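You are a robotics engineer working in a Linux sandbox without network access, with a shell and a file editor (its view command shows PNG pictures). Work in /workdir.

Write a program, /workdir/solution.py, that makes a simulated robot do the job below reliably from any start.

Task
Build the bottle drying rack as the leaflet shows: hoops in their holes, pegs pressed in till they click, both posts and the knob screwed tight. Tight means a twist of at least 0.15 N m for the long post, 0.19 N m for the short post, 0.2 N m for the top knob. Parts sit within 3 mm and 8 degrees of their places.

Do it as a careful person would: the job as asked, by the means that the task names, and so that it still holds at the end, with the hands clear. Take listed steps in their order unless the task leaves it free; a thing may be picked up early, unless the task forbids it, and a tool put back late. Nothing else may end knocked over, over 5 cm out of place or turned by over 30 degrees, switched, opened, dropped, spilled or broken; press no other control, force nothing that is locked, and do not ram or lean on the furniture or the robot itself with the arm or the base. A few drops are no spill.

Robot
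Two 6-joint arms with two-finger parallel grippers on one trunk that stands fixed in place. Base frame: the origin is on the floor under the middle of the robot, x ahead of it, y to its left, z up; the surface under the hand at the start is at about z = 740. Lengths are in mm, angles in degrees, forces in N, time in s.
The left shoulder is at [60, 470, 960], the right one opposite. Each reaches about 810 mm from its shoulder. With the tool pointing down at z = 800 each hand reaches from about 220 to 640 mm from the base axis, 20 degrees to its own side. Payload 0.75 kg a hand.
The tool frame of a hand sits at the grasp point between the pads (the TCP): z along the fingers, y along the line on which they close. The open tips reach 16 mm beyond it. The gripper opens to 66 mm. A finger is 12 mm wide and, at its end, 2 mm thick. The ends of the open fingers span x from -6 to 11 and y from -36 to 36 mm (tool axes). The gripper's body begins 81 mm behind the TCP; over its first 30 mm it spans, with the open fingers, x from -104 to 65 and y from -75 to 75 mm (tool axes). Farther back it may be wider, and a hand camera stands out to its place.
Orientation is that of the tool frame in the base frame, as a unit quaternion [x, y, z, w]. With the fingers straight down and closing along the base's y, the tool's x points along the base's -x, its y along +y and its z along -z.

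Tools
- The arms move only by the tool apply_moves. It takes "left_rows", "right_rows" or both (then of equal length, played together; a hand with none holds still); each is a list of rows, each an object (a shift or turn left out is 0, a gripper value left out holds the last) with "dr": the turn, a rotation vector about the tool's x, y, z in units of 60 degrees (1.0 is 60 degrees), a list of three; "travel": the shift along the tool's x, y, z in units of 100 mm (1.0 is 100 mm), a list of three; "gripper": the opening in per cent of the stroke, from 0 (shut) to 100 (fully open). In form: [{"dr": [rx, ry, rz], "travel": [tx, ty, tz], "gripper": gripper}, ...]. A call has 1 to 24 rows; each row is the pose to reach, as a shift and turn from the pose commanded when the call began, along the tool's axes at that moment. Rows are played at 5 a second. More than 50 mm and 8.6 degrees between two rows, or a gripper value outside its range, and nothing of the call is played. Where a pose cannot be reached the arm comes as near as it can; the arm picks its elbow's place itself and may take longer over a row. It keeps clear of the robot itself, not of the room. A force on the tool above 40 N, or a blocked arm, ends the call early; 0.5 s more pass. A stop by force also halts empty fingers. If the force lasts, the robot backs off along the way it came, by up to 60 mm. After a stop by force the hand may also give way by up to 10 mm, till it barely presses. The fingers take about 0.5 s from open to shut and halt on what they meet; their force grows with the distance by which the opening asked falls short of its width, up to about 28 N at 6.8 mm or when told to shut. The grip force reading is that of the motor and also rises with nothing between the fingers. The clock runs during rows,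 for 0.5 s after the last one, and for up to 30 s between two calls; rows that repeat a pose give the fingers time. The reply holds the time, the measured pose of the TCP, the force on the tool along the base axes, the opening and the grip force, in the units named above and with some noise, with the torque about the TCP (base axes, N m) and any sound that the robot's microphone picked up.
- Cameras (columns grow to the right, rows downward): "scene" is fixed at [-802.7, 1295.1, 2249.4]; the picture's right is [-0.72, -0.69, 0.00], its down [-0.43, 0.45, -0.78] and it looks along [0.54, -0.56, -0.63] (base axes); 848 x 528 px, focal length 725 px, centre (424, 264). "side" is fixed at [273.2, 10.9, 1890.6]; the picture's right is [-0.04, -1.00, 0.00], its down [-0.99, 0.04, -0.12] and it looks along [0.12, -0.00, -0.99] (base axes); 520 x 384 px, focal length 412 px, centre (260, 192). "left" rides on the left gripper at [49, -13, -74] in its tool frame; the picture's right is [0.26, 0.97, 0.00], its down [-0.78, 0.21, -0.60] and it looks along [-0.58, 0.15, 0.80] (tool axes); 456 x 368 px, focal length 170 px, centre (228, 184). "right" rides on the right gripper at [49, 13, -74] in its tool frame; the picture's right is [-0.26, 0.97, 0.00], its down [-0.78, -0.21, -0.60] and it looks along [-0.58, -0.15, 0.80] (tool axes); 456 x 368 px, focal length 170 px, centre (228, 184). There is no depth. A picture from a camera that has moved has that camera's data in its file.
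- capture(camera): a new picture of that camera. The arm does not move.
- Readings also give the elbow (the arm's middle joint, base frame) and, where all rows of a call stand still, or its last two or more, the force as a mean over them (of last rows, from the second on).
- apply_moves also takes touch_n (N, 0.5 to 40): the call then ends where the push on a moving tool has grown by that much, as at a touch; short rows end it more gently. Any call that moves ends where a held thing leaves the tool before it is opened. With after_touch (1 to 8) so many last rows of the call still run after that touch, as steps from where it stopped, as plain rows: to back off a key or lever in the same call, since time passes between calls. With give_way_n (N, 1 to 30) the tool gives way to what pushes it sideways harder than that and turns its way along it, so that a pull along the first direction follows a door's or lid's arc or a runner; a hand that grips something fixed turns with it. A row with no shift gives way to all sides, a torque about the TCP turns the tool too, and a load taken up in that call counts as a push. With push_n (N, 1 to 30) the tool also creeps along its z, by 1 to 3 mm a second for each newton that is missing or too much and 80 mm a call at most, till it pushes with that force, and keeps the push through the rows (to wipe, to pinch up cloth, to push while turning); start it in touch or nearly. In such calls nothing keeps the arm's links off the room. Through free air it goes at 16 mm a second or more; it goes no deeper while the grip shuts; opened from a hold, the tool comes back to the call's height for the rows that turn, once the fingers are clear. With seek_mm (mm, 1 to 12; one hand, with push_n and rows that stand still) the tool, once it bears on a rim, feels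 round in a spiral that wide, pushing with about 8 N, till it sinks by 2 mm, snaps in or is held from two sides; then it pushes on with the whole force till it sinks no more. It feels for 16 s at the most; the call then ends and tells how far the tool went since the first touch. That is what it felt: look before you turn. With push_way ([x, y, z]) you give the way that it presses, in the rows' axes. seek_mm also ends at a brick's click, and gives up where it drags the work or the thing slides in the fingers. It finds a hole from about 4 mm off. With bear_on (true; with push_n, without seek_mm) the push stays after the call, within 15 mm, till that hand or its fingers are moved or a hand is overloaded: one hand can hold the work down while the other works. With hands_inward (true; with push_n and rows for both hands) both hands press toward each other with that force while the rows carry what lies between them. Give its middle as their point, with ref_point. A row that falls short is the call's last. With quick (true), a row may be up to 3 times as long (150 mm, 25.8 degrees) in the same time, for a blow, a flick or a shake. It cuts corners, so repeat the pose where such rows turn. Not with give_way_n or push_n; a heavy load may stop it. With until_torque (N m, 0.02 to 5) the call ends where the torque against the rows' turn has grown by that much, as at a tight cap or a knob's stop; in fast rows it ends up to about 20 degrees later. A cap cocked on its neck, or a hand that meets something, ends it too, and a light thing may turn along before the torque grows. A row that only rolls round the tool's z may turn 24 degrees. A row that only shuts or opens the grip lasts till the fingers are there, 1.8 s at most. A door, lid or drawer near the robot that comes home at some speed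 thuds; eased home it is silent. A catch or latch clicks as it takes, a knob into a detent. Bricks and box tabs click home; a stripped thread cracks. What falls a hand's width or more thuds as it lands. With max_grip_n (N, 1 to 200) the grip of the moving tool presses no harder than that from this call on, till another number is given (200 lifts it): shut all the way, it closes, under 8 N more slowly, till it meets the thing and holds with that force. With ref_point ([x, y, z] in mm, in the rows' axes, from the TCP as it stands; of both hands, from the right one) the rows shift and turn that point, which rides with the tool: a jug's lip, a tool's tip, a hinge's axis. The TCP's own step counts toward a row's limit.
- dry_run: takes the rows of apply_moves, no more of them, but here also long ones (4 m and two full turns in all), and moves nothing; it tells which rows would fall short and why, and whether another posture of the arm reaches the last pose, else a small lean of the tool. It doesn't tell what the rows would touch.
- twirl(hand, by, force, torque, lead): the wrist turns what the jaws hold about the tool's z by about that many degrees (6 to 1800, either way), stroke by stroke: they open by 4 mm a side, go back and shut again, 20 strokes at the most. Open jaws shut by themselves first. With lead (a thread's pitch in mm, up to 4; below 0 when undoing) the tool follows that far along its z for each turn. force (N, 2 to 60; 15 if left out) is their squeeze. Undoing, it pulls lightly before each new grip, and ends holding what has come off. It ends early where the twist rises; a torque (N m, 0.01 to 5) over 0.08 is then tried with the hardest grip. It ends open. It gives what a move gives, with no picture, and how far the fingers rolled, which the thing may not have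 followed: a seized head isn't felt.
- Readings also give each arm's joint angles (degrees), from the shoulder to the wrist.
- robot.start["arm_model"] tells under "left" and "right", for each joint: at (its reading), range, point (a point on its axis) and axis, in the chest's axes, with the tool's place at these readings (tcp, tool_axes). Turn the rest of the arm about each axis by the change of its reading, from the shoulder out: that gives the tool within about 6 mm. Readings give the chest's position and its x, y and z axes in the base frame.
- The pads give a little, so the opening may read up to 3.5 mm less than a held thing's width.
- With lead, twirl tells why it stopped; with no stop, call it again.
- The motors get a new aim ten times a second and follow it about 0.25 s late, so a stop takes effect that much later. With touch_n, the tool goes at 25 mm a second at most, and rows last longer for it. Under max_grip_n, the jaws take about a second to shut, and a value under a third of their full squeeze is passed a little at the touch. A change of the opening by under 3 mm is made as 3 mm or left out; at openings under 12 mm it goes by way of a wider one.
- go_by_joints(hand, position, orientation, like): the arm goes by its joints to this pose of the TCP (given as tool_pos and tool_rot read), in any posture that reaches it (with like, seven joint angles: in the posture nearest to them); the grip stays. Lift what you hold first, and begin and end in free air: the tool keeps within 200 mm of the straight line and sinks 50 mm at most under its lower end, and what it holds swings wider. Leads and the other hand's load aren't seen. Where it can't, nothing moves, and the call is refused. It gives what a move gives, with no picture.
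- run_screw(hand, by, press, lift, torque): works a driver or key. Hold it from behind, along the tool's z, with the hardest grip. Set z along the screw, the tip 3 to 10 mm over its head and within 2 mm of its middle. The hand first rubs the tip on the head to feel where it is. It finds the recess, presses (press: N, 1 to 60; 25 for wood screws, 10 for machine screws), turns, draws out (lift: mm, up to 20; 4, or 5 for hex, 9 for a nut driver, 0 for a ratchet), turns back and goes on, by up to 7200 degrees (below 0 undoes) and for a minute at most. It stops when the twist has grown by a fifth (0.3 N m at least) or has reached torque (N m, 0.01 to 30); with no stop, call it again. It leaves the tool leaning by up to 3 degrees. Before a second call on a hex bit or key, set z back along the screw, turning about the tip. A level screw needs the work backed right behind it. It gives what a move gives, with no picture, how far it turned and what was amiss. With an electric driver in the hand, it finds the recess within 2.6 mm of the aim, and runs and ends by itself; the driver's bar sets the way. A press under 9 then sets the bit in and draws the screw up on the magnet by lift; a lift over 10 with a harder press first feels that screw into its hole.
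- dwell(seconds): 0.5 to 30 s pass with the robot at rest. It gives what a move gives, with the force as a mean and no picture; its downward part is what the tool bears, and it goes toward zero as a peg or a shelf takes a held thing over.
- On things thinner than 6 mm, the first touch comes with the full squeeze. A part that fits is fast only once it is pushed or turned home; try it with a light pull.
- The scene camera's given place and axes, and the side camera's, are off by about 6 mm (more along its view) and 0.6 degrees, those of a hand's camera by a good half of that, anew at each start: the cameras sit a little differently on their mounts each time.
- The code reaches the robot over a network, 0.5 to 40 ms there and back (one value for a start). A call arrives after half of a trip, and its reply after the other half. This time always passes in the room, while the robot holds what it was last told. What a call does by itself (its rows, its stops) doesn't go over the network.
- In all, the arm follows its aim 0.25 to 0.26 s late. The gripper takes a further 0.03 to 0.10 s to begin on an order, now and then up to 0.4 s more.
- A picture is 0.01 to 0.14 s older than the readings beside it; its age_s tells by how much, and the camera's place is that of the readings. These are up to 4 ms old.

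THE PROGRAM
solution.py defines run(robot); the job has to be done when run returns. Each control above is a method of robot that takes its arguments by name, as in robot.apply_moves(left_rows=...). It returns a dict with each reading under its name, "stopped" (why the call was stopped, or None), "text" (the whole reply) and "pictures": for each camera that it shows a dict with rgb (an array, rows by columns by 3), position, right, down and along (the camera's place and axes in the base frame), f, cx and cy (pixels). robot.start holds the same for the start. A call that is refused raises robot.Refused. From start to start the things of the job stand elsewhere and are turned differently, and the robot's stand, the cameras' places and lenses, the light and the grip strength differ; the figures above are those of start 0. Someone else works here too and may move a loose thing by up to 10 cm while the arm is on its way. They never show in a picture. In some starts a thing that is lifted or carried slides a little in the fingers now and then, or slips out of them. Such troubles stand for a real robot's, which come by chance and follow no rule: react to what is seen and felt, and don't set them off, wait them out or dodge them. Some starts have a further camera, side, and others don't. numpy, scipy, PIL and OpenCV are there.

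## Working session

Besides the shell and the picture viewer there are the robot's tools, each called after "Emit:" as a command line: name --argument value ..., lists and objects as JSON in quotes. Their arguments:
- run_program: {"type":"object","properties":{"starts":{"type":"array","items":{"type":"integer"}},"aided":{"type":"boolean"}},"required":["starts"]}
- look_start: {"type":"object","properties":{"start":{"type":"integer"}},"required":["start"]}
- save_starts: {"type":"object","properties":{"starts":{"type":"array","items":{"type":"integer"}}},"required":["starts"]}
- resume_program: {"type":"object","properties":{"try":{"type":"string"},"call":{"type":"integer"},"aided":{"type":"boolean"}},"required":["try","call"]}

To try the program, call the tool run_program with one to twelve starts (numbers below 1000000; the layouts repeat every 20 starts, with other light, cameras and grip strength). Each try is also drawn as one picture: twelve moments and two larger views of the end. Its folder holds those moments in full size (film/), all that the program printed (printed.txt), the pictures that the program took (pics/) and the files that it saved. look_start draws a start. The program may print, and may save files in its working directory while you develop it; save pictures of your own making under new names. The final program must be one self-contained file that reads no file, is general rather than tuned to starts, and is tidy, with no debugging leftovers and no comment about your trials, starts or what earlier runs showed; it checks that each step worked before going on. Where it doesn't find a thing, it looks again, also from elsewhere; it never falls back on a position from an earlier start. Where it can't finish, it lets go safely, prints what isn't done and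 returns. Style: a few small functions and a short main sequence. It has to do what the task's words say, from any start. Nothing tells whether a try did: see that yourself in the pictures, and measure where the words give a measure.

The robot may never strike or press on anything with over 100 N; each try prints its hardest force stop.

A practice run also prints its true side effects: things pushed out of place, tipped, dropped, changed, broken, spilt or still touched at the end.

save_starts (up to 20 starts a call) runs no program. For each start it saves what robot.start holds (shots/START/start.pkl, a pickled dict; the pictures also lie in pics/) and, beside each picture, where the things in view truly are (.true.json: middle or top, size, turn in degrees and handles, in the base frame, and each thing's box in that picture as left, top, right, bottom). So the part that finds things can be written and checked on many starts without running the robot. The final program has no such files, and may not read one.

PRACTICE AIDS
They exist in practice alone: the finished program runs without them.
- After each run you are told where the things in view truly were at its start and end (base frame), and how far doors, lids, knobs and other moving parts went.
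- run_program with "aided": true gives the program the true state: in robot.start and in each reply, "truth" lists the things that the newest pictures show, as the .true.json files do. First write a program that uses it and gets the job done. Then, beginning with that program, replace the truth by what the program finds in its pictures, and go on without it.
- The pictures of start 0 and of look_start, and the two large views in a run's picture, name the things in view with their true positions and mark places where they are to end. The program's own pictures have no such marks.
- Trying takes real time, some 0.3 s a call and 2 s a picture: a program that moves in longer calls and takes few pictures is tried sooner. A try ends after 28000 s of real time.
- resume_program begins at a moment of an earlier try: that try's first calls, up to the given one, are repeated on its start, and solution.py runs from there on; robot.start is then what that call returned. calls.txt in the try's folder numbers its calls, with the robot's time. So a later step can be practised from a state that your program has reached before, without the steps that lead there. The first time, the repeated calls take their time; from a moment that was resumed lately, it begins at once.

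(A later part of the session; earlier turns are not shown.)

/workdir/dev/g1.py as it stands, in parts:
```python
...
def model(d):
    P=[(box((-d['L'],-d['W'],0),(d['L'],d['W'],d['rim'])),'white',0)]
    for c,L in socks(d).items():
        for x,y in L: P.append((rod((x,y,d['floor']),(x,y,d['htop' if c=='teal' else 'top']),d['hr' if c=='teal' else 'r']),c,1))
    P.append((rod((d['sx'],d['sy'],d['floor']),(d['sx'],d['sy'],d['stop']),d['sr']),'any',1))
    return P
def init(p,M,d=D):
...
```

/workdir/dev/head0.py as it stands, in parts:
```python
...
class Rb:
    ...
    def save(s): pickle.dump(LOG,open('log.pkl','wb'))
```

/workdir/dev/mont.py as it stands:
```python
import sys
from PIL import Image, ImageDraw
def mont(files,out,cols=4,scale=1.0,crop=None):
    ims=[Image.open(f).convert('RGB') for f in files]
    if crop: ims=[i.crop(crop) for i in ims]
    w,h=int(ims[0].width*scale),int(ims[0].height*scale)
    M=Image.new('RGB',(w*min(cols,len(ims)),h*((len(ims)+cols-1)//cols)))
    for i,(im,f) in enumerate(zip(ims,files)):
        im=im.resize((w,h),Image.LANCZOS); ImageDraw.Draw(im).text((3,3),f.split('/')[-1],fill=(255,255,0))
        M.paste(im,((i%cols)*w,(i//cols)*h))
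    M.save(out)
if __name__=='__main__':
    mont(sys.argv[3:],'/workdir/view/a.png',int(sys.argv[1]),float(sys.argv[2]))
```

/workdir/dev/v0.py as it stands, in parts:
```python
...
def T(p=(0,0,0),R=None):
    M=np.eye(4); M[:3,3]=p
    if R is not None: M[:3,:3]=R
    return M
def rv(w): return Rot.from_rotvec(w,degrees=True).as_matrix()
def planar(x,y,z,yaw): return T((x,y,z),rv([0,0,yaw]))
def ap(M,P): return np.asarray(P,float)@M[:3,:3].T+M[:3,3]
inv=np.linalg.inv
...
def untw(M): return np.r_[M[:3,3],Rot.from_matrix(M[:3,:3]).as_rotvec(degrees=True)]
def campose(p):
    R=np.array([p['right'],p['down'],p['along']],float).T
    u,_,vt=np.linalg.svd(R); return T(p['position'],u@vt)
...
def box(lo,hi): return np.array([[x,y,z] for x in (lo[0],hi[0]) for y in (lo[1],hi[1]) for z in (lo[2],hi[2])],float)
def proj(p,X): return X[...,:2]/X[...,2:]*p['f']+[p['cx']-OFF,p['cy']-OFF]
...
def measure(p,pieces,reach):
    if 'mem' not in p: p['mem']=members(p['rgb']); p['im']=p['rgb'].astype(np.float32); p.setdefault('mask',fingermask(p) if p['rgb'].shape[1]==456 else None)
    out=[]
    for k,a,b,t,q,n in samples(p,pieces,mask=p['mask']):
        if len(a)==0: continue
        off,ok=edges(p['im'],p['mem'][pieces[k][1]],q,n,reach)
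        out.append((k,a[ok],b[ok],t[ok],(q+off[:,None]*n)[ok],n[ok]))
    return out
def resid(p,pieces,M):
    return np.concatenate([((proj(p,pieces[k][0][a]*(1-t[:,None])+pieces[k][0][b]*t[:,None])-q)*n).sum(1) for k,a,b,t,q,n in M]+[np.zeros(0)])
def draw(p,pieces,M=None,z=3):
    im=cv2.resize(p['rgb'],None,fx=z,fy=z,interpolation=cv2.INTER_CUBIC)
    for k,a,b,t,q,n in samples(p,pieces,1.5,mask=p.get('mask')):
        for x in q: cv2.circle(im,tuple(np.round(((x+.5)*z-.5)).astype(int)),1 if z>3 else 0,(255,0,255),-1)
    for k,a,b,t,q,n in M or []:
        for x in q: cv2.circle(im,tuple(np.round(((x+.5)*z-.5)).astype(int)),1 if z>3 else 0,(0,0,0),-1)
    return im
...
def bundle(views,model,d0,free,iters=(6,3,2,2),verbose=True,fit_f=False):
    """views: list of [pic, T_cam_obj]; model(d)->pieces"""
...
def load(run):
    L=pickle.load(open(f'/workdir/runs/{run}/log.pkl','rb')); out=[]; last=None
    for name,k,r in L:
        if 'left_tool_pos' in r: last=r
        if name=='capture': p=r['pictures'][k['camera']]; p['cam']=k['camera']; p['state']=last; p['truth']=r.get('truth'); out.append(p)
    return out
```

Emit:
run_program --starts '[4,13]' --aided true

```text
start 4: the program ran to its end; ended at 182 s after 194 calls; force stops 0; side effects: none; picture: runs/004_start4/film.png
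truly, at the start (base frame, mm): rack base middle [382.0, 36.0, 755.0], turned -93.0 degrees; lid hoop middle [293.0, 451.0, 783.0], turned -88.0 degrees; lid hoop middle [295.0, 381.0, 783.0], turned -88.0 degrees; lid hoop middle [297.0, 311.0, 783.0], turned -88.0 degrees; yellow crown middle [335.0, -275.0, 761.0], turned -90.0 degrees; blue crown middle [355.0, -385.0, 761.0], turned -90.0 degrees; long green peg middle [458.0, 455.0, 817.0], turned -88.0 degrees; long green peg middle [460.0, 385.0, 817.0], turned -88.0 degrees; long green peg middle [461.0, 315.0, 817.0], turned -88.0 degrees; short orange peg middle [388.0, 453.0, 789.0], turned -88.0 degrees; short orange peg middle [390.0, 383.0, 789.0], turned -88.0 degrees; short orange peg middle [391.0, 313.0, 789.0], turned -88.0 degrees; long post middle [475.0, -245.0, 804.0], turned -90.0 degrees; short post middle [595.0, -287.0, 753.0], turned 132.0 degrees; top knob middle [361.0, -499.0, 756.0], turned 97.0 degrees; peg insert middle [365.0, 383.0, 749.0], turned -88.0 degrees
truly, at the end (base frame, mm): rack base middle [382.0, 36.0, 755.0], turned -93.0 degrees; lid hoop middle [293.0, 451.0, 783.0], turned -88.0 degrees; lid hoop middle [295.0, 381.0, 783.0], turned -88.0 degrees; lid hoop middle [297.0, 311.0, 783.0], turned -88.0 degrees; yellow crown middle [335.0, -275.0, 761.0], turned -90.0 degrees; blue crown middle [355.0, -385.0, 761.0], turned -90.0 degrees; long green peg middle [458.0, 455.0, 817.0], turned -88.0 degrees; long green peg middle [460.0, 385.0, 817.0], turned -88.0 degrees; long green peg middle [461.0, 315.0, 817.0], turned -88.0 degrees; short orange peg middle [388.0, 453.0, 789.0], turned -88.0 degrees; short orange peg middle [390.0, 383.0, 789.0], turned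 -88.0 degrees; short orange peg middle [391.0, 313.0, 789.0], turned -88.0 degrees; long post middle [475.0, -245.0, 804.0], turned -90.0 degrees; short post middle [595.0, -287.0, 753.0], turned 132.0 degrees; top knob middle [361.0, -499.0, 756.0], turned 97.0 degrees; peg insert middle [365.0, 383.0, 749.0], turned -88.0 degrees
t: 2.1
left_tool_pos: [305.8, 330.0, 1039.2]
left_tool_rot: [-0.001, 1.0, 0.004, -0.007]
left_contact_force: [0.3, -0.8, 0.5]
left_torque: [0.03, 0.06, 0.01]
left_opening: 66.0
left_gripper_force: 0.1
left_joint angles: [29.7, -13.6, 0.0, 108.6, 0.0, 85.9, 29.7]
left_elbow: [49.1, 475.9, 1265.8]
right_tool_pos: [378.1, -62.9, 950.3]
right_tool_rot: [-0.425, 0.905, -0.005, -0.011]
right_contact_force: [-2.4, -4.2, -0.8]
right_torque: [0.04, 0.01, 0.05]
right_opening: 66.0
right_gripper_force: 0.1
right_joint angles: [51.9, 35.4, 0.0, 58.5, 0.1, 87.6, 1.6]
right_elbow: [197.1, -295.0, 1170.1]
chest position: [0.3, 0.0, 960.3]
chest axes: [[1.0, 0.0, 0.0], [0.0, 1.0, 0.0], [0.0, 0.0, 1.0]]

start 13: the program ran to its end; ended at 180 s after 194 calls; force stops 0; side effects: none; picture: runs/004_start13/film.png
truly, at the start (base frame, mm): rack base middle [390.0, -33.0, 755.0], turned -78.0 degrees; lid hoop middle [323.0, 378.0, 783.0], turned -89.0 degrees; lid hoop middle [324.0, 308.0, 783.0], turned -89.0 degrees; lid hoop middle [326.0, 238.0, 783.0], turned -89.0 degrees; yellow crown middle [390.0, -313.0, 761.0], turned 28.0 degrees; blue crown middle [355.0, -435.0, 761.0], turned -90.0 degrees; long green peg middle [488.0, 382.0, 817.0], turned -89.0 degrees; long green peg middle [489.0, 312.0, 817.0], turned -89.0 degrees; long green peg middle [491.0, 242.0, 817.0], turned -89.0 degrees; short orange peg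 middle [418.0, 380.0, 789.0], turned -89.0 degrees; short orange peg middle [419.0, 310.0, 789.0], turned -89.0 degrees; short orange peg middle [421.0, 240.0, 789.0], turned -89.0 degrees; long post middle [475.0, -295.0, 804.0], turned -90.0 degrees; short post middle [353.0, -567.0, 753.0], turned -6.0 degrees; top knob middle [475.0, -445.0, 761.0], turned -90.0 degrees; peg insert middle [394.0, 310.0, 749.0], turned -89.0 degrees
truly, at the end (base frame, mm): rack base middle [390.0, -33.0, 755.0], turned -78.0 degrees; lid hoop middle [323.0, 378.0, 783.0], turned -89.0 degrees; lid hoop middle [324.0, 308.0, 783.0], turned -89.0 degrees; lid hoop middle [326.0, 238.0, 783.0], turned -89.0 degrees; yellow crown middle [390.0, -313.0, 761.0], turned 28.0 degrees; blue crown middle [355.0, -435.0, 761.0], turned -90.0 degrees; long green peg middle [488.0, 382.0, 817.0], turned -89.0 degrees; long green peg middle [489.0, 312.0, 817.0], turned -89.0 degrees; long green peg middle [491.0, 242.0, 817.0], turned -89.0 degrees; short orange peg middle [418.0, 380.0, 789.0], turned -89.0 degrees; short orange peg middle [419.0, 310.0, 789.0], turned -89.0 degrees; short orange peg middle [421.0, 240.0, 789.0], turned -89.0 degrees; long post middle [475.0, -295.0, 804.0], turned -90.0 degrees; short post middle [353.0, -567.0, 753.0], turned -6.0 degrees; top knob middle [475.0, -445.0, 761.0], turned -90.0 degrees; peg insert middle [394.0, 310.0, 749.0], turned -89.0 degrees
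t: 1.5
left_tool_pos: [340.7, 242.6, 1054.9]
left_tool_rot: [0.002, 1.0, 0.008, -0.009]
left_contact_force: [-0.5, 0.0, -1.2]
left_torque: [-0.01, -0.02, 0.02]
left_opening: 65.9
left_gripper_force: 0.0
left_joint angles: [39.1, 1.3, 0.0, 89.5, 0.0, 90.6, 38.8]
left_elbow: [111.1, 427.9, 1259.0]
right_tool_pos: [376.6, -62.1, 950.3]
right_tool_rot: [-0.421, 0.907, -0.007, -0.012]
right_contact_force: [-3.5, -3.2, -1.0]
right_torque: [-0.01, 0.05, -0.02]
right_opening: 65.9
right_gripper_force: 0.1
right_joint angles: [52.2, 35.5, 0.0, 58.2, -0.1, 87.9, 2.4]
right_elbow: [197.2, -293.7, 1170.0]
chest position: [-0.1, 0.0, 960.1]
chest axes: [[1.0, 0.0, 0.0], [0.0, 1.0, 0.0], [0.0, 0.0, 1.0]]
```

```bash
cd /workdir; cat > dev/k0.py <<'E'
import sys; sys.path.insert(0,'/workdir/dev')
from v0 import *
J=[0,1,3,4,5,6]
def fk(h,q,frames=False):
    sg=1 if h=='left' else -1
    M=T((60,470*sg,960),rv([0,0,-sg*q[0]]))@T(R=rv([0,q[1]+SH,0])); F=[M]
    M=M@T((0,0,L1))@T(R=rv([0,q[2]-SH-90+0,0])); F.append(M)
    M=M@T((L2,0,0))@T(R=rv([-sg*q[3],0,0]))@T(R=rv([0,q[4],0])); F.append(M)
    M=M@T((L3,0,0))@T(R=rv([0,90,0]))@T(R=rv([0,0,-sg*q[5]]))
    return (M,F) if frames else M
SH,L1,L2,L3=11.3,305.9,300,199.7
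def ik(h,M,q):
    q=np.array(q,float)
    for _ in range(20):
        e=untw(inv(fk(h,q))@M)
        if abs(e).max()<1e-4: break
        Jm=np.array([untw(inv(fk(h,q))@fk(h,q+1e-3*np.eye(6)[j]))/1e-3 for j in range(6)]).T
        q+=np.linalg.solve(Jm.T@Jm+1e-4*np.eye(6),Jm.T@e)
    return q
def rd(r,h): return T(r[h+'_tool_pos'],Rot.from_quat(r[h+'_tool_rot']).as_matrix()),np.array(r[h+'_joint angles'])[J]
if __name__=='__main__':
    np.set_printoptions(precision=2,suppress=True,linewidth=170)
    L=pickle.load(open('runs/004_start4/log.pkl','rb'))
    for h in ('right','left'):
        E=[untw(inv(fk(h,rd(r,h)[1]))@rd(r,h)[0]) for n,k,r in L if 'left_tool_pos' in r]
        print(h,np.mean(E,0),np.std(E,0))
    h='right'; qp=None
    for n,k,r in L[1:95]:
        if 'left_tool_pos' not in r: continue
        M,q=rd(r,h); q=ik(h,M,q); qc=ik(h,r['cmd'][h],q)
        if qp is not None: print(q.round(0),'dq',(q-qp).round(1),'c-q',qc-q,(M[:3,3]-r['cmd'][h][:3,3]).round(1))
        qp=q
E
python3 dev/k0.py | head -3
```

```text
right [ 0.18 -0.11 -0.05 -0.02 -0.04  0.03] [0.19 0.24 0.35 0.06 0.06 0.06]
left [ 0.35 -0.    0.05  0.01 -0.02 -0.02] [0.24 0.21 0.35 0.05 0.07 0.04]
[52. 35. 59.  0. 87.  2.] dq [ 0.   0.  -0.1 -0.1 -0.1  0.1] c-q [ 0.04 -0.5  -0.96 -0.01  0.17  0.25] [-1.6 -2.6 -9.5]
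```

```bash
cd /workdir; python3 dev/k0.py | sed -n 8,72p
```

```text
[52. 35. 58. -0. 88.  2.] dq [-0.  -0.  -0.   0.1  0.2 -0.2] c-q [ 0.08 -0.68 -0.65  0.04 -0.11  0.13] [-1.1 -2.8 -9.5]
[ 60.  37.  72.  -0.  55. -12.] dq [  7.8   1.7  13.5  -0.  -32.9 -13.6] c-q [ 0.35 -0.34 -0.71  0.06  0.17 -0.19] [ 1.4 -4.9 -7.4]
[58. 37. 76.  0. 44.  3.] dq [ -1.4  -0.1   4.3   0.2 -10.4  15.1] c-q [-0.27 -1.13 -0.59 -0.1  -0.18  0.32] [ -5.4  -3.1 -15.4]
[64. 53. 39. -0. 69. 10.] dq [  5.9  15.7 -37.4  -0.2  25.1   6.5] c-q [ 0.04  0.18 -2.78  0.06  1.27  0.22] [ -1.5  -4.7 -14.4]
[65. 44. 57. -0. 53. 12.] dq [  0.6  -8.8  18.4   0.  -16.3   1.9] c-q [ 0.24 -2.61  0.15  0.03 -0.41  0.26] [  1.2  -3.8 -28.6]
[57. 32. 70.  0. 80. 67.] dq [ -8.3 -12.2  13.3   0.1  26.5  55.4] c-q [ 0.04 -2.15  0.07 -0.05  0.23  0.57] [  0.2  -0.1 -18.2]
[57. 45. 58.  0. 78. 61.] dq [ -0.   13.6 -12.4   0.   -1.6  -6.7] c-q [-0.18 -0.51 -1.39 -0.09  0.5  -0.1 ] [ -4.7  -3.5 -11.9]
[57. 39. 61. -0. 82. 83.] dq [ 0.6 -6.2  3.  -0.2  4.1 22.6] c-q [ 0.38 -2.09 -0.04  0.1  -0.15  0.36] [  1.9  -4.1 -19.3]
[57. 46. 57. -0. 51. 14.] dq [  0.4   7.2  -4.3  -0.1 -31.3 -69.4] c-q [-0.3  -0.75 -0.64  0.23 -0.53 -0.41] [ -5.2  -3.  -13.4]
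[ 60.  49.  49.   0.  83. -21.] dq [  2.5   2.7  -7.5   0.3  32.3 -35. ] c-q [ 0.16 -0.18 -1.61 -0.09  0.48 -0.22] [ -1.6  -5.2 -10.1]
[51. 47. 54. -0. 75. 10.] dq [-8.5 -2.2  4.5 -0.2 -8.3 31.6] c-q [-0.3  -1.84 -0.89  0.15  0.25  0.27] [ -5.4  -2.8 -23.2]
[52. 43. 58. -0. 81. 29.] dq [ 0.3 -3.9  4.6  0.1  6.2 19.2] c-q [ 0.41 -2.34  0.49  0.09 -0.33  0.24] [  2.1  -4.  -19.4]
[ 57.  50.  48.  -0.  83. -39.] dq [  5.6   6.6 -10.    0.    2.3 -68.2] c-q [ 0.3  -0.52 -1.08  0.04  0.43 -0.17] [  0.6  -4.8 -10.7]
[58. 24. 95.  0. 30. 11.] dq [  0.5 -26.   46.8   0.5 -53.8  49.4] c-q [ 0.39 -1.97  0.17 -0.45 -0.51  0.96] [  1.2  -3.6 -18.5]
[58. 41. 57. -0. 59.  0.] dq [  0.   17.2 -38.4  -0.5  29.1 -10.2] c-q [-0.45 -0.54 -1.82  0.03  0.58 -0.45] [ -6.8  -1.8 -17.1]
[62. 42. 61. -0. 69. 11.] dq [ 4.4  1.1  4.4 -0.1 10.1 10.4] c-q [ 0.28 -0.8  -0.12  0.08  0.31  0.5 ] [ 2.4 -1.9 -8.4]
[54. 37. 75. -0. 40.  9.] dq [ -8.8  -4.5  14.2  -0.  -29.1  -1.4] c-q [-0.07 -2.51  0.6   0.1  -0.73 -0.15] [ -1.9  -1.9 -23.6]
[52. 37. 71. -0. 73.  2.] dq [-2.1 -0.3 -3.8  0.  33.4 -7.7] c-q [-0.19 -0.91 -0.62  0.05  0.1  -0.41] [ -3.8  -2.3 -11.2]
[51. 37. 71. -0. 73.  2.] dq [-0.1 -0.  -0.2 -0.   0.  -0.2] c-q [-0.26 -0.63 -0.84  0.06  0.29 -0.38] [-4.3 -1.9 -9.8]
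[51. 37. 71. -0. 74.  1.] dq [-0.1  0.2 -0.7 -0.1  0.6 -0.2] c-q [-0.33 -0.58 -0.66  0.11 -0.09 -0.31] [-4.8 -1.9 -8.5]
[51. 38. 70.  0. 74.  1.] dq [-0.2  0.3 -0.4  0.2  0.2 -0.2] c-q [-0.32 -0.6  -0.77 -0.09 -0.12 -0.24] [-5.7 -2.  -9.2]
[51. 38. 70.  0. 74.  1.] dq [-0.2  0.3 -0.6 -0.   0.2 -0.2] c-q [-0.32 -0.64 -0.69 -0.09 -0.15 -0.24] [-5.6 -1.8 -9.2]
[51. 38. 69.  0. 74.  1.] dq [-0.   0.2 -0.2 -0.   0.  -0. ] c-q [-0.48 -0.53 -0.97 -0.09  0.01 -0.4 ] [-7.1 -1.4 -9.6]
[51. 38. 69.  0. 74.  1.] dq [-0.  0. -0. -0.  0. -0.] c-q [-0.29 -0.83 -0.44 -0.09 -0.21 -0.21] [-4.9 -1.4 -9.7]
[51. 38. 70.  0. 74.  1.] dq [ 0.  -0.1  0.4 -0.1 -0.4  0.1] c-q [-0.14 -1.01 -0.39 -0.04  0.02 -0.17] [ -3.2  -1.8 -11. ]
[51. 38. 70.  0. 74.  1.] dq [ 0.   0.1  0.2 -0.   0.  -0.1] c-q [ 0.02 -1.34 -0.09 -0.04 -0.22  0.08] [ -2.   -2.5 -12.4]
[51. 38. 71.  0. 73.  1.] dq [-0.  -0.   0.6 -0.  -0.3 -0. ] c-q [ 0.2  -1.57 -0.17 -0.03 -0.15  0.26] [ -1.1  -4.  -14.9]
[51. 38. 71. -0. 73.  1.] dq [ 0.   0.   0.5 -0.1 -0.1  0.3] c-q [ 0.33 -1.84 -0.25  0.02 -0.21  0.13] [ -0.7  -5.7 -17.6]
[51. 38. 72.  0. 73.  1.] dq [ 0.  -0.2  0.5  0.1 -0.4 -0.1] c-q [ 0.46 -1.93 -0.3  -0.09 -0.03  0.39] [  0.1  -6.  -18.6]
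[51. 38. 72.  0. 73.  1.] dq [ 0.2 -0.1  0.2  0.  -0.1  0.2] c-q [ 0.48 -2.06 -0.03 -0.09 -0.16  0.41] [  0.6  -5.5 -18.4]
[51. 38. 72.  0. 73.  1.] dq [ 0. -0. -0. -0.  0.  0.] c-q [ 0.3  -1.8  -0.48 -0.09  0.02  0.23] [ -1.4  -5.5 -18.3]
[51. 38. 72.  0. 73.  1.] dq [ 0.   0.1 -0.2 -0.   0.4  0. ] c-q [ 0.11 -1.6  -0.77 -0.09 -0.14  0.04] [ -3.8  -5.8 -18. ]
[51. 38. 71.  0. 74.  1.] dq [-0.   0.  -0.7  0.   0.4 -0. ] c-q [ 0.25 -1.31 -0.7  -0.09 -0.24  0.18] [ -2.5  -6.2 -15.1]
[51. 38. 71.  0. 73.  1.] dq [ 0.  -0.1 -0.   0.  -0.1  0. ] c-q [ 0.36 -0.89 -1.24 -0.1   0.13  0.29] [ -2.2  -7.4 -14.1]
[51. 38. 70.  0. 74.  1.] dq [ 0.1  0.1 -0.8 -0.   0.4  0.1] c-q [ 0.42 -0.61 -1.05 -0.05  0.02  0.33] [ -1.   -7.  -10.7]
[52. 38. 69.  0. 74.  2.] dq [ 0.2  0.2 -0.8 -0.   0.4  0.2] c-q [ 0.37 -0.52 -0.91 -0.   -0.11  0.27] [-0.9 -6.5 -9.2]
[52. 38. 69.  0. 74.  2.] dq [ 0.   0.3 -0.4  0.1 -0.   0. ] c-q [ 0.48 -0.45 -1.11 -0.05  0.18  0.39] [-0.2 -6.9 -9.6]
[52. 38. 69.  0. 74.  2.] dq [-0.   0.1 -0.1  0.1  0.2 -0. ] c-q [ 0.35 -0.85 -0.38 -0.11 -0.25  0.28] [-0.3 -4.9 -9.6]
[52. 38. 69.  0. 74.  2.] dq [-0.  -0.   0.4 -0.  -0.3 -0. ] c-q [ 0.22 -1.18 -0.14 -0.11 -0.17  0.16] [ -0.6  -3.4 -11.3]
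[52. 38. 70.  0. 74.  2.] dq [ 0.  -0.1  0.6 -0.1 -0.2  0.1] c-q [ 0.05 -1.44 -0.13 -0.   -0.23 -0.05] [ -1.9  -3.1 -13.5]
[52. 38. 70.  0. 74.  2.] dq [-0.   0.1  0.3  0.1 -0.  -0.1] c-q [-0.08 -1.82  0.13 -0.05 -0.46 -0.11] [ -3.   -2.4 -15.6]
[52. 38. 71. -0. 73.  1.] dq [-0.  -0.1  0.6 -0.1 -0.4 -0.1] c-q [-0.19 -2.07  0.1   0.   -0.34 -0.13] [ -3.7  -2.  -17.9]
[51. 38. 71.  0. 73.  1.] dq [-0.2 -0.4  0.7  0.1 -0.4 -0. ] c-q [-0.17 -1.97 -0.06 -0.1  -0.22 -0.23] [ -4.   -2.1 -17.8]
[51. 37. 72.  0. 73.  1.] dq [-0.1 -0.3  0.7 -0.  -0.4 -0.1] c-q [-0.18 -2.01 -0.17 -0.1  -0.08 -0.25] [ -4.2  -2.1 -18.6]
[51. 38. 72.  0. 73.  1.] dq [-0.   0.1 -0.1 -0.   0.3 -0.1] c-q [-0.04 -1.74 -0.61 -0.09 -0.16 -0.06] [ -4.5  -4.6 -18.4]
[51. 37. 72. -0. 73.  1.] dq [ 0.  -0.1 -0.3 -0.1  0.1  0.1] c-q [ 0.07 -1.36 -0.94  0.01 -0.01 -0.03] [ -3.8  -5.8 -16.7]
[51. 37. 72.  0. 73.  1.] dq [-0.  -0.  -0.1  0.1  0.2 -0. ] c-q [ 0.1  -1.48 -1.02 -0.04  0.08  0.01] [ -3.9  -6.  -18.1]
[51. 37. 71.  0. 74.  1.] dq [ 0.   0.  -0.2 -0.   0.5 -0. ] c-q [ 0.08 -1.6  -0.95 -0.04 -0.11  0.04] [ -4.3  -6.3 -18.9]
[51. 37. 71.  0. 74.  1.] dq [-0.  -0.1  0.1 -0.   0.  -0. ] c-q [ 0.09 -1.66 -1.19 -0.04  0.19  0.05] [ -4.4  -6.5 -20.6]
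[51. 37. 71.  0. 74.  1.] dq [ 0.  -0.  -0.1  0.   0.3  0. ] c-q [ 0.06 -1.75 -1.31 -0.04  0.14  0.02] [ -5.1  -7.  -22. ]
[51. 37. 71.  0. 74.  1.] dq [-0.  -0.  -0.2  0.1  0.3 -0. ] c-q [ 0.09 -1.86 -1.32 -0.09  0.16  0.06] [ -5.1  -7.1 -23. ]
[51. 37. 71.  0. 74.  1.] dq [-0.  -0.1  0.   0.  -0.2 -0. ] c-q [ 0.1  -1.65 -1.15 -0.09  0.03  0.07] [ -4.6  -6.6 -20.3]
[51. 37. 71.  0. 74.  1.] dq [ 0.   0.1 -0.2 -0.1  0.   0. ] c-q [ 0.07 -1.58 -0.8  -0.04 -0.28  0.03] [ -4.2  -6.  -18. ]
[51. 37. 71.  0. 74.  1.] dq [ 0.  -0.1  0.1  0.  -0.6  0.1] c-q [ 0.05 -1.37 -0.76 -0.04 -0.02 -0.04] [ -3.5  -4.8 -15.9]
[51. 37. 71.  0. 74.  1.] dq [-0.  -0.  -0.   0.1 -0.1 -0. ] c-q [ 0.06 -1.24 -0.55 -0.1  -0.21 -0.01] [ -3.2  -4.3 -13.7]
[51. 37. 71.  0. 73.  1.] dq [-0.   0.  -0.  -0.1 -0.3 -0. ] c-q [ 0.08 -1.11 -0.34 -0.05 -0.18 -0.  ] [ -2.1  -3.5 -11.6]
[51. 37. 71.  0. 73.  1.] dq [ 0.  -0.   0.1  0.  -0.3  0. ] c-q [ 0.04 -0.98 -0.25 -0.05 -0.16 -0.04] [-1.9 -2.7 -9.9]
[51. 37. 71. -0. 73.  1.] dq [ 0.   0.1  0.1 -0.1 -0.3  0. ] c-q [ 0.02 -0.93 -0.17  0.   -0.18 -0.08] [-1.7 -2.4 -9.1]
[51. 37. 71. -0. 73.  1.] dq [ 0.  -0.   0.1  0.  -0.1  0. ] c-q [ 0.01 -1.03 -0.43  0.    0.18 -0.09] [ -1.9  -2.5 -11.3]
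```

```bash
cd /workdir; cat > dev/g2.py <<'E'
import sys; sys.path.insert(0,'/workdir/dev')
from g1 import *
from k0 import *
np.set_printoptions(precision=2,suppress=True,linewidth=170)
D2=dict(h0=60,h1=100,h2=140,hy0=-72,hy1=-22,p0=-15,p1=-80,p2=-145,oy=-45,gy=50,sx=105,sy=40,rim=22,floor=18,top=30,htop=30,r=8.8,hr=8.8,stop=31,sr=4,L=180,W=90)
def model2(d):
    P=model(d); P[0]=(box((-d['L'],-d['W'],d.get('foot',4)),(d['L'],d['W'],d['rim'])),'white',0); return P
if __name__=='__main__':
  out={}; allv=[]
  for run in ('004_start4','004_start13'):
    pics=load(run); t=json.load(open(f'shots/{run.split("start")[1]}/pics/000_scene.true.json'))['things'][0]; W=planar(*t['centre'][:2],740,t['yaw'])
    views=[]
    for p in pics:
        try:
            v=[[p,init(p,inv(campose(p))@W,D2)]]; d,Ms=bundle(v,model2,D2,[],(6,4,3,2,2),verbose=False)
        except Exception as e: print('fail',e); continue
        r=resid(p,[(ap(v[0][1],X),c,l) for X,c,l in model2(D2)],Ms[0])
        if np.median(abs(r))<.35 and len(r)>150: views+=v
        else: print('bad',len(r),np.median(abs(r)))
    out[run]=(W,views); allv+=views[3::5]
  D2['foot']=4
  d,Ms=bundle(allv,model2,D2,[k for k in D2 if k not in('h2','p2','floor','hy0')],(3,2,2,2))
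  for run,(W,views) in out.items():
    for v in views: bundle([v],model2,d,[],(2,2),verbose=False)
  pickle.dump({run:(W,[(p['cam'],p['state'],campose(p),M) for p,M in views]) for run,(W,views) in out.items()},open('dev/armdata.pkl','wb'))
E
python3 dev/g2.py
```

```text
bad 352 0.37557510841881686
bad 253 0.3574292163039194
bad 402 0.3755248784842249
bad 376 0.3534850914841625
3 6435 med 0.325 {'h0': 59.92, 'h1': 100.01, 'hy1': -21.93, 'p0': -14.96, 'p1': -79.95, 'oy': -45.0, 'gy': 49.99, 'sx': 105.16, 'sy': 39.79, 'rim': 22.46, 'top': 30.3, 'htop': 30.11, 'r': 8.77, 'hr': 8.73, 'stop': 30.57, 'sr': 4.22, 'L': 178.94, 'W': 88.96, 'foot': 6.01}
2 6452 med 0.137 {'h0': 59.9, 'h1': 99.96, 'hy1': -21.94, 'p0': -14.98, 'p1': -79.93, 'oy': -45.01, 'gy': 49.98, 'sx': 105.11, 'sy': 39.93, 'rim': 22.41, 'top': 30.28, 'htop': 30.12, 'r': 8.8, 'hr': 8.77, 'stop': 30.11, 'sr': 4.45, 'L': 178.93, 'W': 88.95, 'foot': 9.75}
2 6473 med 0.134 {'h0': 59.9, 'h1': 99.96, 'hy1': -21.95, 'p0': -14.97, 'p1': -79.93, 'oy': -45.01, 'gy': 49.98, 'sx': 105.13, 'sy': 40.03, 'rim': 22.4, 'top': 30.25, 'htop': 30.11, 'r': 8.81, 'hr': 8.77, 'stop': 29.82, 'sr': 4.55, 'L': 178.93, 'W': 88.95, 'foot': 12.89}
2 6475 med 0.134 {'h0': 59.91, 'h1': 99.97, 'hy1': -21.95, 'p0': -14.96, 'p1': -79.92, 'oy': -45.02, 'gy': 49.99, 'sx': 105.2, 'sy': 40.15, 'rim': 22.38, 'top': 30.25, 'htop': 30.13, 'r': 8.81, 'hr': 8.77, 'stop': 29.56, 'sr': 4.63, 'L': 178.94, 'W': 88.97, 'foot': 15.85}
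```

```bash
cd /workdir; cat > dev/g3.py <<'E'
import sys; sys.path.insert(0,'/workdir/dev')
from k0 import *
np.set_printoptions(precision=2,suppress=True,linewidth=190)
data=pickle.load(open('dev/armdata.pkl','rb'))
def grav(h,q):
    M,F=fk(h,q,True); o=[f[:3,3] for f in F]; a=F[0][:3,1]
    com=[(o[0]+o[1])/2,(o[1]+o[2])/2,(o[2]+M[:3,3])/2]; m=[.8,.8,.9]
    ax=[np.array([0,0,1.]),a,a,F[1][:3,0]*(1 if h=='right' else -1),F[2][:3,1],M[:3,2]]; pt=[o[0],o[0],o[1],o[2],o[2],o[2]]; fr=[0,0,1,2,2,2]
    return np.array([sum(np.cross(com[k]-pt[j],[0,0,-9.81*m[k]])@ax[j]/1000 for k in range(fr[j],3)) for j in range(6)])
if __name__=='__main__':
 for run,(W,V) in data.items():
  for h in ('right','left'):
    v=[x for x in V if x[0]==h]
    Q=[ik(h,*rd(s,h)) for _,s,_,_ in v]; mounts=[inv(rd(s,h)[0])@C for _,s,C,_ in v]; mt=mounts[0]
    QC=[ik(h,s['cmd'][h],q) for (_,s,_,_),q in zip(v,Q)]; G=[grav(h,q) for q in Q]
    for mode in (0,1,2):
        def f(x,raw=False):
            out=[]
            for (_,s,C,M),q,qc,g in zip(v,Q,QC,G):
                dq=x[:6].copy()
                if mode>=1: dq+=x[15:21]*g
                if mode>=2: dq+=x[21:27]*(qc-q)
                e=untw(inv(W@tw([x[12],x[13],0,0,0,x[14]])@inv(M))@fk(h,q+dq)@mt@tw(x[6:12]))
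                out.append(e*[1,1,1,3,3,3])
            if raw: return np.array(out)/[1,1,1,3,3,3]
            return np.r_[np.ravel(out),x[:6]/3,x[6:12]/[4,4,4,.4,.4,.4],x[12:15]/.3,x[15:]/3]
        x=least_squares(f,np.zeros(27),loss='soft_l1').x
        e=f(x,True)
        print(run,h,mode,len(v),'rms',e.std(0),'off',x[:6],'mount',x[6:12]); 
        if mode: print('      flex',x[15:21],'cq',x[21:27])
 print(untw(mt),mt)
E
python3 dev/g3.py
```

```text
004_start4 right 0 28 rms [0.49 0.37 0.17 0.1  0.1  0.06] off [-0.27  0.14 -0.41  0.87  0.52 -2.31] mount [-3.39 -1.31  1.81 -0.03  0.12  0.07]
004_start4 right 1 28 rms [0.49 0.28 0.17 0.09 0.11 0.06] off [-0.27  0.26  0.35  0.87  0.53 -2.31] mount [-3.47 -1.15  1.32 -0.05  0.13  0.08]
      flex [-0.   -0.   -0.22 -0.03 -0.02  0.  ] cq [0. 0. 0. 0. 0. 0.]
004_start4 right 2 28 rms [0.47 0.26 0.16 0.09 0.11 0.06] off [-0.27  0.18  0.37  0.86  0.53 -2.3 ] mount [-3.43 -1.16  1.36 -0.05  0.13  0.08]
      flex [-0.    0.01 -0.22  0.02 -0.03  0.  ] cq [ 0.04 -0.01  0.01 -0.09  0.01  0.02]
004_start4 left 0 28 rms [0.45 0.4  0.28 0.1  0.06 0.07] off [-0.55 -0.2   0.02  1.24  0.27  1.99] mount [-1.07 -0.04  8.38  0.37  0.01 -0.02]
004_start4 left 1 28 rms [0.45 0.37 0.3  0.1  0.06 0.07] off [-0.55 -0.2   0.31  1.24  0.29  1.99] mount [-1.07 -0.09  8.36  0.37  0.01 -0.02]
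      flex [-0.    0.   -0.09  0.04  0.11  0.  ] cq [0. 0. 0. 0. 0. 0.]
004_start4 left 2 28 rms [0.42 0.36 0.29 0.1  0.07 0.06] off [-0.55 -0.17  0.41  1.24  0.3   1.99] mount [-1.06 -0.14  8.32  0.37  0.01 -0.02]
      flex [-0.    0.   -0.12  0.01  0.14  0.  ] cq [-0.11  0.   -0.01 -0.05  0.02 -0.02]
004_start13 right 0 27 rms [0.38 0.57 0.27 0.11 0.07 0.09] off [-1.86  0.62 -0.8   2.94  2.48  3.31] mount [  1.87   3.6  -11.03  -0.15   0.04   0.06]
004_start13 right 1 27 rms [0.36 0.49 0.24 0.11 0.06 0.09] off [-1.85  1.08 -0.57  2.94  2.41  3.32] mount [  1.86   4.08 -11.69  -0.17   0.05   0.07]
      flex [ 0.   -0.05 -0.05  0.01 -0.5   0.  ] cq [0. 0. 0. 0. 0. 0.]
004_start13 right 2 27 rms [0.35 0.49 0.24 0.11 0.06 0.08] off [-1.85  1.06 -0.57  2.93  2.42  3.33] mount [  1.85   4.06 -11.63  -0.17   0.06   0.07]
      flex [ 0.   -0.04 -0.05  0.   -0.47 -0.  ] cq [0.03 0.   0.01 0.07 0.02 0.06]
004_start13 left 0 29 rms [0.44 0.4  0.18 0.1  0.1  0.06] off [-0.3  -0.81  0.86  1.64 -1.35 -0.08] mount [-3.82 -2.93 -3.04 -0.02  0.1   0.11]
004_start13 left 1 29 rms [0.44 0.35 0.22 0.09 0.1  0.07] off [-0.3  -1.12  0.8   1.64 -1.37 -0.06] mount [-3.85 -2.9  -3.06 -0.    0.11  0.11]
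      flex [-0.    0.04  0.03  0.07 -0.16  0.  ] cq [0. 0. 0. 0. 0. 0.]
004_start13 left 2 29 rms [0.43 0.35 0.23 0.09 0.1  0.07] off [-0.3  -1.14  0.82  1.61 -1.36 -0.03] mount [-3.88 -2.91 -2.99 -0.01  0.1   0.11]
      flex [ 0.    0.04  0.02 -0.   -0.17  0.  ] cq [-0.02  0.   -0.    0.25 -0.02  0.08]
[ 49.04 -10.88 -73.81 -31.06 -24.12  72.47] [[  0.25  -0.78  -0.58  49.04]
 [  0.97   0.21   0.15 -10.88]
 [  0.    -0.6    0.8  -73.81]
 [  0.     0.     0.     1.  ]]
```

```bash
cd /workdir
python3 - <<'E'
import sys; sys.path.insert(0,'dev')
from k0 import *
np.set_printoptions(precision=2,suppress=True,linewidth=190)
A={'left':[],'right':[]}
for i in range(20):
    s=pickle.load(open(f'shots/{i}/start.pkl','rb'))
    for h in A: A[h].append(inv(rd(s,h)[0])@campose(s['pictures'][h]))
for h in A:
    print(h,np.mean([untw(m) for m in A[h]],0),np.std([untw(m) for m in A[h]],0)); print(np.array([untw(A[h][i]) for i in (0,4,13)]))
pics=load('004_start13')
print([p['state']['right_opening'] for p in pics[:6]])
ims=[cv2.resize((255*(p['rgb'][100:]/255)**.55).astype(np.uint8),None,fx=2,fy=2,interpolation=cv2.INTER_CUBIC) for p in (pics[0],pics[2],pics[3],pics[4])]
save(np.vstack([np.hstack(ims[:2]),np.hstack(ims[2:])]))
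E
```

```text
left [ 48.44 -13.08 -73.8  -31.15 -24.    72.42] [1.23 1.18 0.65 0.07 0.07 0.06]
[[ 48.08 -11.16 -73.72 -31.04 -24.02  72.42]
 [ 47.67 -13.91 -74.15 -31.27 -23.98  72.41]
 [ 47.54 -11.75 -73.72 -31.08 -24.07  72.45]]
right [ 48.5   13.02 -73.06 -25.68 -33.35 100.82] [0.92 1.05 0.25 0.08 0.08 0.06]
[[ 49.55  11.79 -72.79 -25.69 -33.29 100.83]
 [ 48.96  13.7  -73.54 -25.8  -33.27 100.79]
 [ 49.33  11.63 -72.75 -25.55 -33.37 100.88]]
[65.9, 49.9, 33.0, 17.0, 0.0, 65.9]
```

View /workdir/view/a.png

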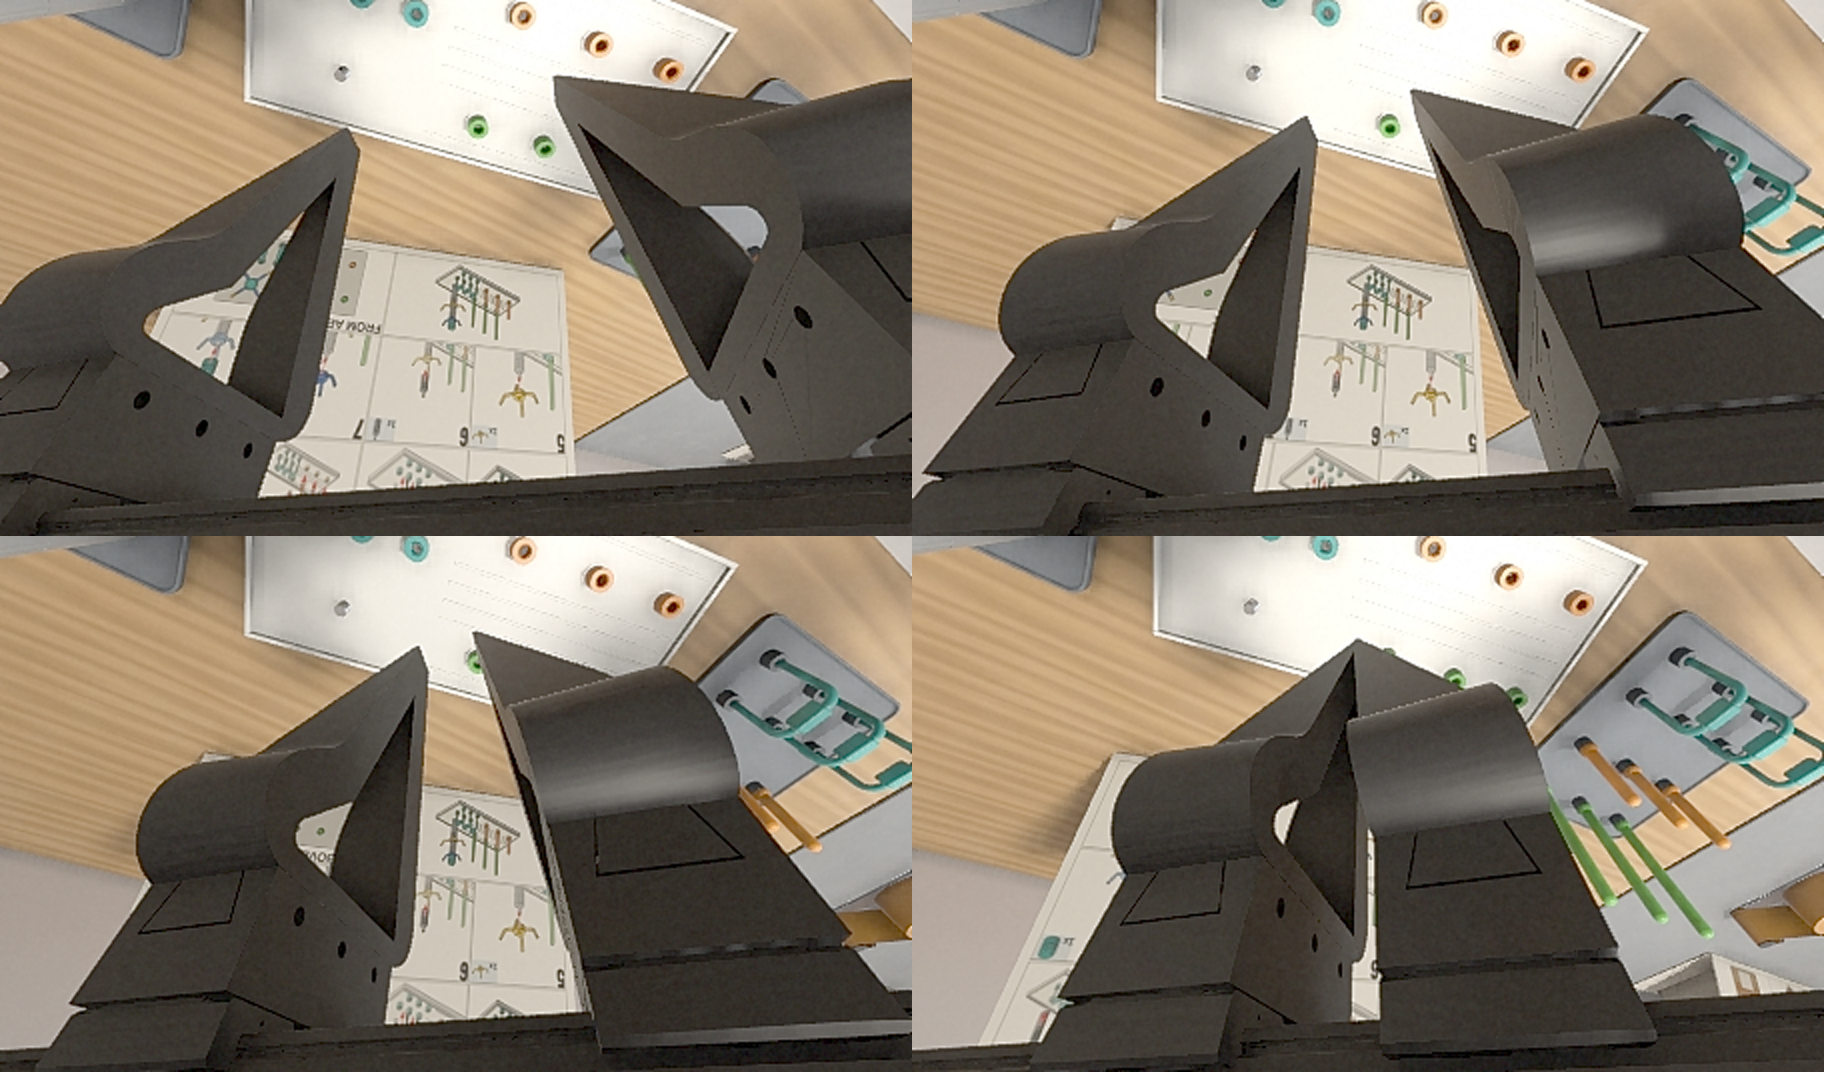

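```bash
cd /workdir; cat > dev/g4.py <<'E'
import sys; sys.path.insert(0,'/workdir/dev')
from k0 import *
np.set_printoptions(precision=2,suppress=True,linewidth=190)
data=pickle.load(open('dev/armdata.pkl','rb'))
def mount(run,h):
    W,V=data[run]; v=[x for x in V if x[0]==h]
    Q=[ik(h,*rd(s,h)) for _,s,_,_ in v]; mt=inv(rd(v[0][1],h)[0])@v[0][2]
    def f(x): return np.r_[np.ravel([untw(inv(W@tw([x[12],x[13],0,0,0,x[14]])@inv(M))@fk(h,q+x[:6])@mt@tw(x[6:12]))*[1,1,1,3,3,3] for (_,s,C,M),q in zip(v,Q)]),x[:6]/3,x[6:12]/[6,6,6,.4,.4,.4],x[12:15]/.3]
    x=least_squares(f,np.zeros(15),loss='soft_l1').x; return mt@tw(x[6:12])
MT={(r,h):mount(r,h) for r in data for h in ('left','right')}
pickle.dump(MT,open('dev/mounts.pkl','wb'))
for k in MT: print(k,untw(MT[k]))
p=load('004_start13')[0]; M=inv(MT['004_start13','right'])
obs=dict(A=[(65.9,-1,346,128),(65.9,1,555,76),(33,-1,1307-912,116),(33,1,1411-912,90),(17,-1,418,646-536),(17,1,475,632-536)],
 B=[(65.9,-1,359,151),(65.9,1,555,105),(33,-1,1316-912,140),(33,1,1413-912,112),(17,-1,427,668-536)],
 C=[(65.9,-1,305,425),(65.9,1,706,395),(33,-1,1285-912,425),(33,1,1520-912,400),(17,-1,409,958-536)],
 holetip=[(65.9,-1,334,178),(65.9,1,578,122),(33,-1,1300-912,166),(17,-1,414,697-536)],
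 holebot=[(65.9,-1,281,418),(65.9,1,709,371),(33,-1,1268-912,407),(17,-1,394,940-536)],
 knee=[(65.9,-1,222,237),(65.9,1,668,138),(33,1,1468-912,161),(17,1,507,706-536)],
 bumpin=[(65.9,-1,102,310),(65.9,1,801,222),(33,-1,1125-912,295),(17,-1,267,826-536),(33,1,1520-912,230)],
 bumpout=[(33,-1,1000-912,312),(17,-1,136,845-536),(33,1,1741-912,225),(17,1,740,780-536)],
 bumptop=[(33,1,1660-912,115),(17,1,655,668-536),(0,1,1495-912,684-536),(33,-1,1065-912,238),(17,-1,192,765-536)],
 rootout=[(33,-1,924-912,471),(17,-1,71,1003-536),(17,1,850,935-536),(0,1,1618-912,948-536),(0,-1,1058-912,998-536)],
 rootin=[(33,-1,1268-912,440),(65.9,-1,275,443),(65.9,1,724,400)],
 outer=[(33,1,1578-912,128),(17,1,612,677-536),(0,1,1450-912,693-536)])
for k,L in obs.items():
    f=lambda X: np.ravel([proj(p,ap(M,[X[0],s*(X[1]+o/2),X[2]]))-[u/2-.25,v/2+100-.25] for o,s,u,v in L])
    r=least_squares(f,[5,0,0]); print(k,r.x,abs(r.fun).max().round(1))
E
python3 dev/g4.py
```

```text
('004_start4', 'left') [ 42.5  -12.73 -66.9  -30.98 -23.65  72.48]
('004_start4', 'right') [ 48.87  10.46 -70.97 -25.93 -33.24 100.73]
('004_start13', 'left') [ 52.11 -15.67 -74.53 -31.17 -24.02  72.53]
('004_start13', 'right') [ 52.95  15.63 -83.71 -25.74 -33.48 100.94]
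A [ 7.08  1.08 15.22] 0.9
B [-0.92  0.16 13.42] 1.8
C [-28.94   8.69 -57.61] 3.0
holetip [ 1.45  2.31 -4.38] 0.8
holebot [-18.9    8.1  -57.86] 1.0
knee [ 18.03   6.63 -39.63] 2.5
bumpin [ 23.01   8.   -59.56] 9.2
bumpout [ 21.36  27.81 -60.05] 11.1
bumptop [ 25.37  26.18 -47.11] 8.7
rootout [ 18.29  26.87 -73.94] 5.1
rootin [-20.73   8.5  -61.98] 2.1
outer [ 24.29  20.11 -45.44] 3.3
```

```bash
cd /workdir; cat > dev/g5.py <<'E'
import sys; sys.path.insert(0,'/workdir/dev')
from k0 import *
np.set_printoptions(precision=2,suppress=True,linewidth=190)
MT=pickle.load(open('dev/mounts.pkl','rb'))
F=dict(xa=7,xb=-1.5,y0=0.2,t=2,zt=15,kx=18,ky=6.6,ko=18,cx=-20,cy=6,co=16)
def fingers(d,o):
    V=np.array([(d['xa'],d['y0'],d['zt']),(d['xb'],d['y0'],d['zt']),(d['xa'],d['t'],d['zt']),(d['xb'],d['t'],d['zt']),
      (d['kx'],d['ky'],-36),(d['kx'],d['ko'],-36),(d['cx'],d['cy'],-36),(d['cx'],d['co'],-36)])
    return [((V+[0,o/2,0])*[1,s,1],'any',1) for s in (-1,1)]
views=[]
for run in ('004_start4','004_start13'):
    pics=load(run)
    for h in ('left','right'):
        P=[p for p in pics if p['cam']==h]
        for p in P[:4]+P[6:12]: p['mask']=None; views.append((p,(run,h),p['state'][h+'_opening']))
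keys=list(MT); free=list(F); x=np.r_[[F[k] for k in free],np.zeros(24)]
def pcs(x,v):
    p,k,o=v; M=inv(MT[k]@tw(x[len(free)+6*keys.index(k):][:6])); return [(ap(M,X),c,l) for X,c,l in fingers(dict(zip(free,x)),o)]
for reach in (6,4,3,2,2):
    Ms=[]
    for v in views:
        m=measure(v[0],pcs(x,v),reach)
        Ms.append([tuple([k]+[e[((a<4)|(b<4))&(np.where(a<4,t,1-t)<.8)|(a<4)&(b<4)] for e in (a,b,t,q,n)]) for k,a,b,t,q,n in m])
    f=lambda x: np.r_[np.concatenate([resid(v[0],pcs(x,v),m) for v,m in zip(views,Ms)]),(x[len(free):].reshape(4,6)/[.3,.3,.5,.05,.05,.05]).ravel(),(x[:len(free)]-[F[k] for k in free])*.1]
    r=least_squares(f,x,loss='cauchy',f_scale=.15*reach,max_nfev=8); x=r.x
    print(reach,len(r.fun),np.median(abs(r.fun)).round(2),{k:round(float(a),2) for k,a in zip(free,x)})
print(x[len(free):].reshape(4,6))
ims=[draw(views[i][0],pcs(x,views[i]),Ms[i],z=3)[300:800,350:1150] for i in (0,13,32,34)]
save(np.vstack([np.hstack(ims[:2]),np.hstack(ims[2:])]))
E
python3 dev/g5.py
```

```text
6 5200 0.38 {'xa': 7.54, 'xb': -2.09, 'y0': -0.23, 't': 2.49, 'zt': 15.27, 'kx': 19.75, 'ky': 6.6, 'ko': 19.01, 'cx': -20.45, 'cy': 4.98, 'co': 16.0}
4 5561 0.21 {'xa': 7.46, 'xb': -2.06, 'y0': 0.03, 't': 2.52, 'zt': 15.35, 'kx': 19.77, 'ky': 6.6, 'ko': 19.24, 'cx': -20.31, 'cy': 5.01, 'co': 16.0}
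3 5575 0.13 {'xa': 8.57, 'xb': -1.29, 'y0': 0.07, 't': 1.9, 'zt': 16.22, 'kx': 19.41, 'ky': 6.6, 'ko': 23.92, 'cx': -20.05, 'cy': 5.25, 'co': 16.0}
2 5679 0.12 {'xa': 5.46, 'xb': -4.37, 'y0': 0.08, 't': 1.99, 'zt': 14.34, 'kx': 15.55, 'ky': 6.6, 'ko': 23.85, 'cx': -22.52, 'cy': 5.03, 'co': 16.0}
2 5427 0.12 {'xa': 5.43, 'xb': -4.39, 'y0': 0.08, 't': 1.91, 'zt': 14.31, 'kx': 15.58, 'ky': 6.6, 'ko': 23.96, 'cx': -22.43, 'cy': 5.02, 'co': 16.0}
[[-1.3   2.78 -0.02 -0.11  0.34 -0.29]
 [ 1.51  2.97  0.31  0.02 -0.26  0.11]
 [-0.74  3.92 -0.69  0.05 -0.01  0.1 ]
 [ 0.56  1.43  2.5  -0.09 -0.06  0.1 ]]
```

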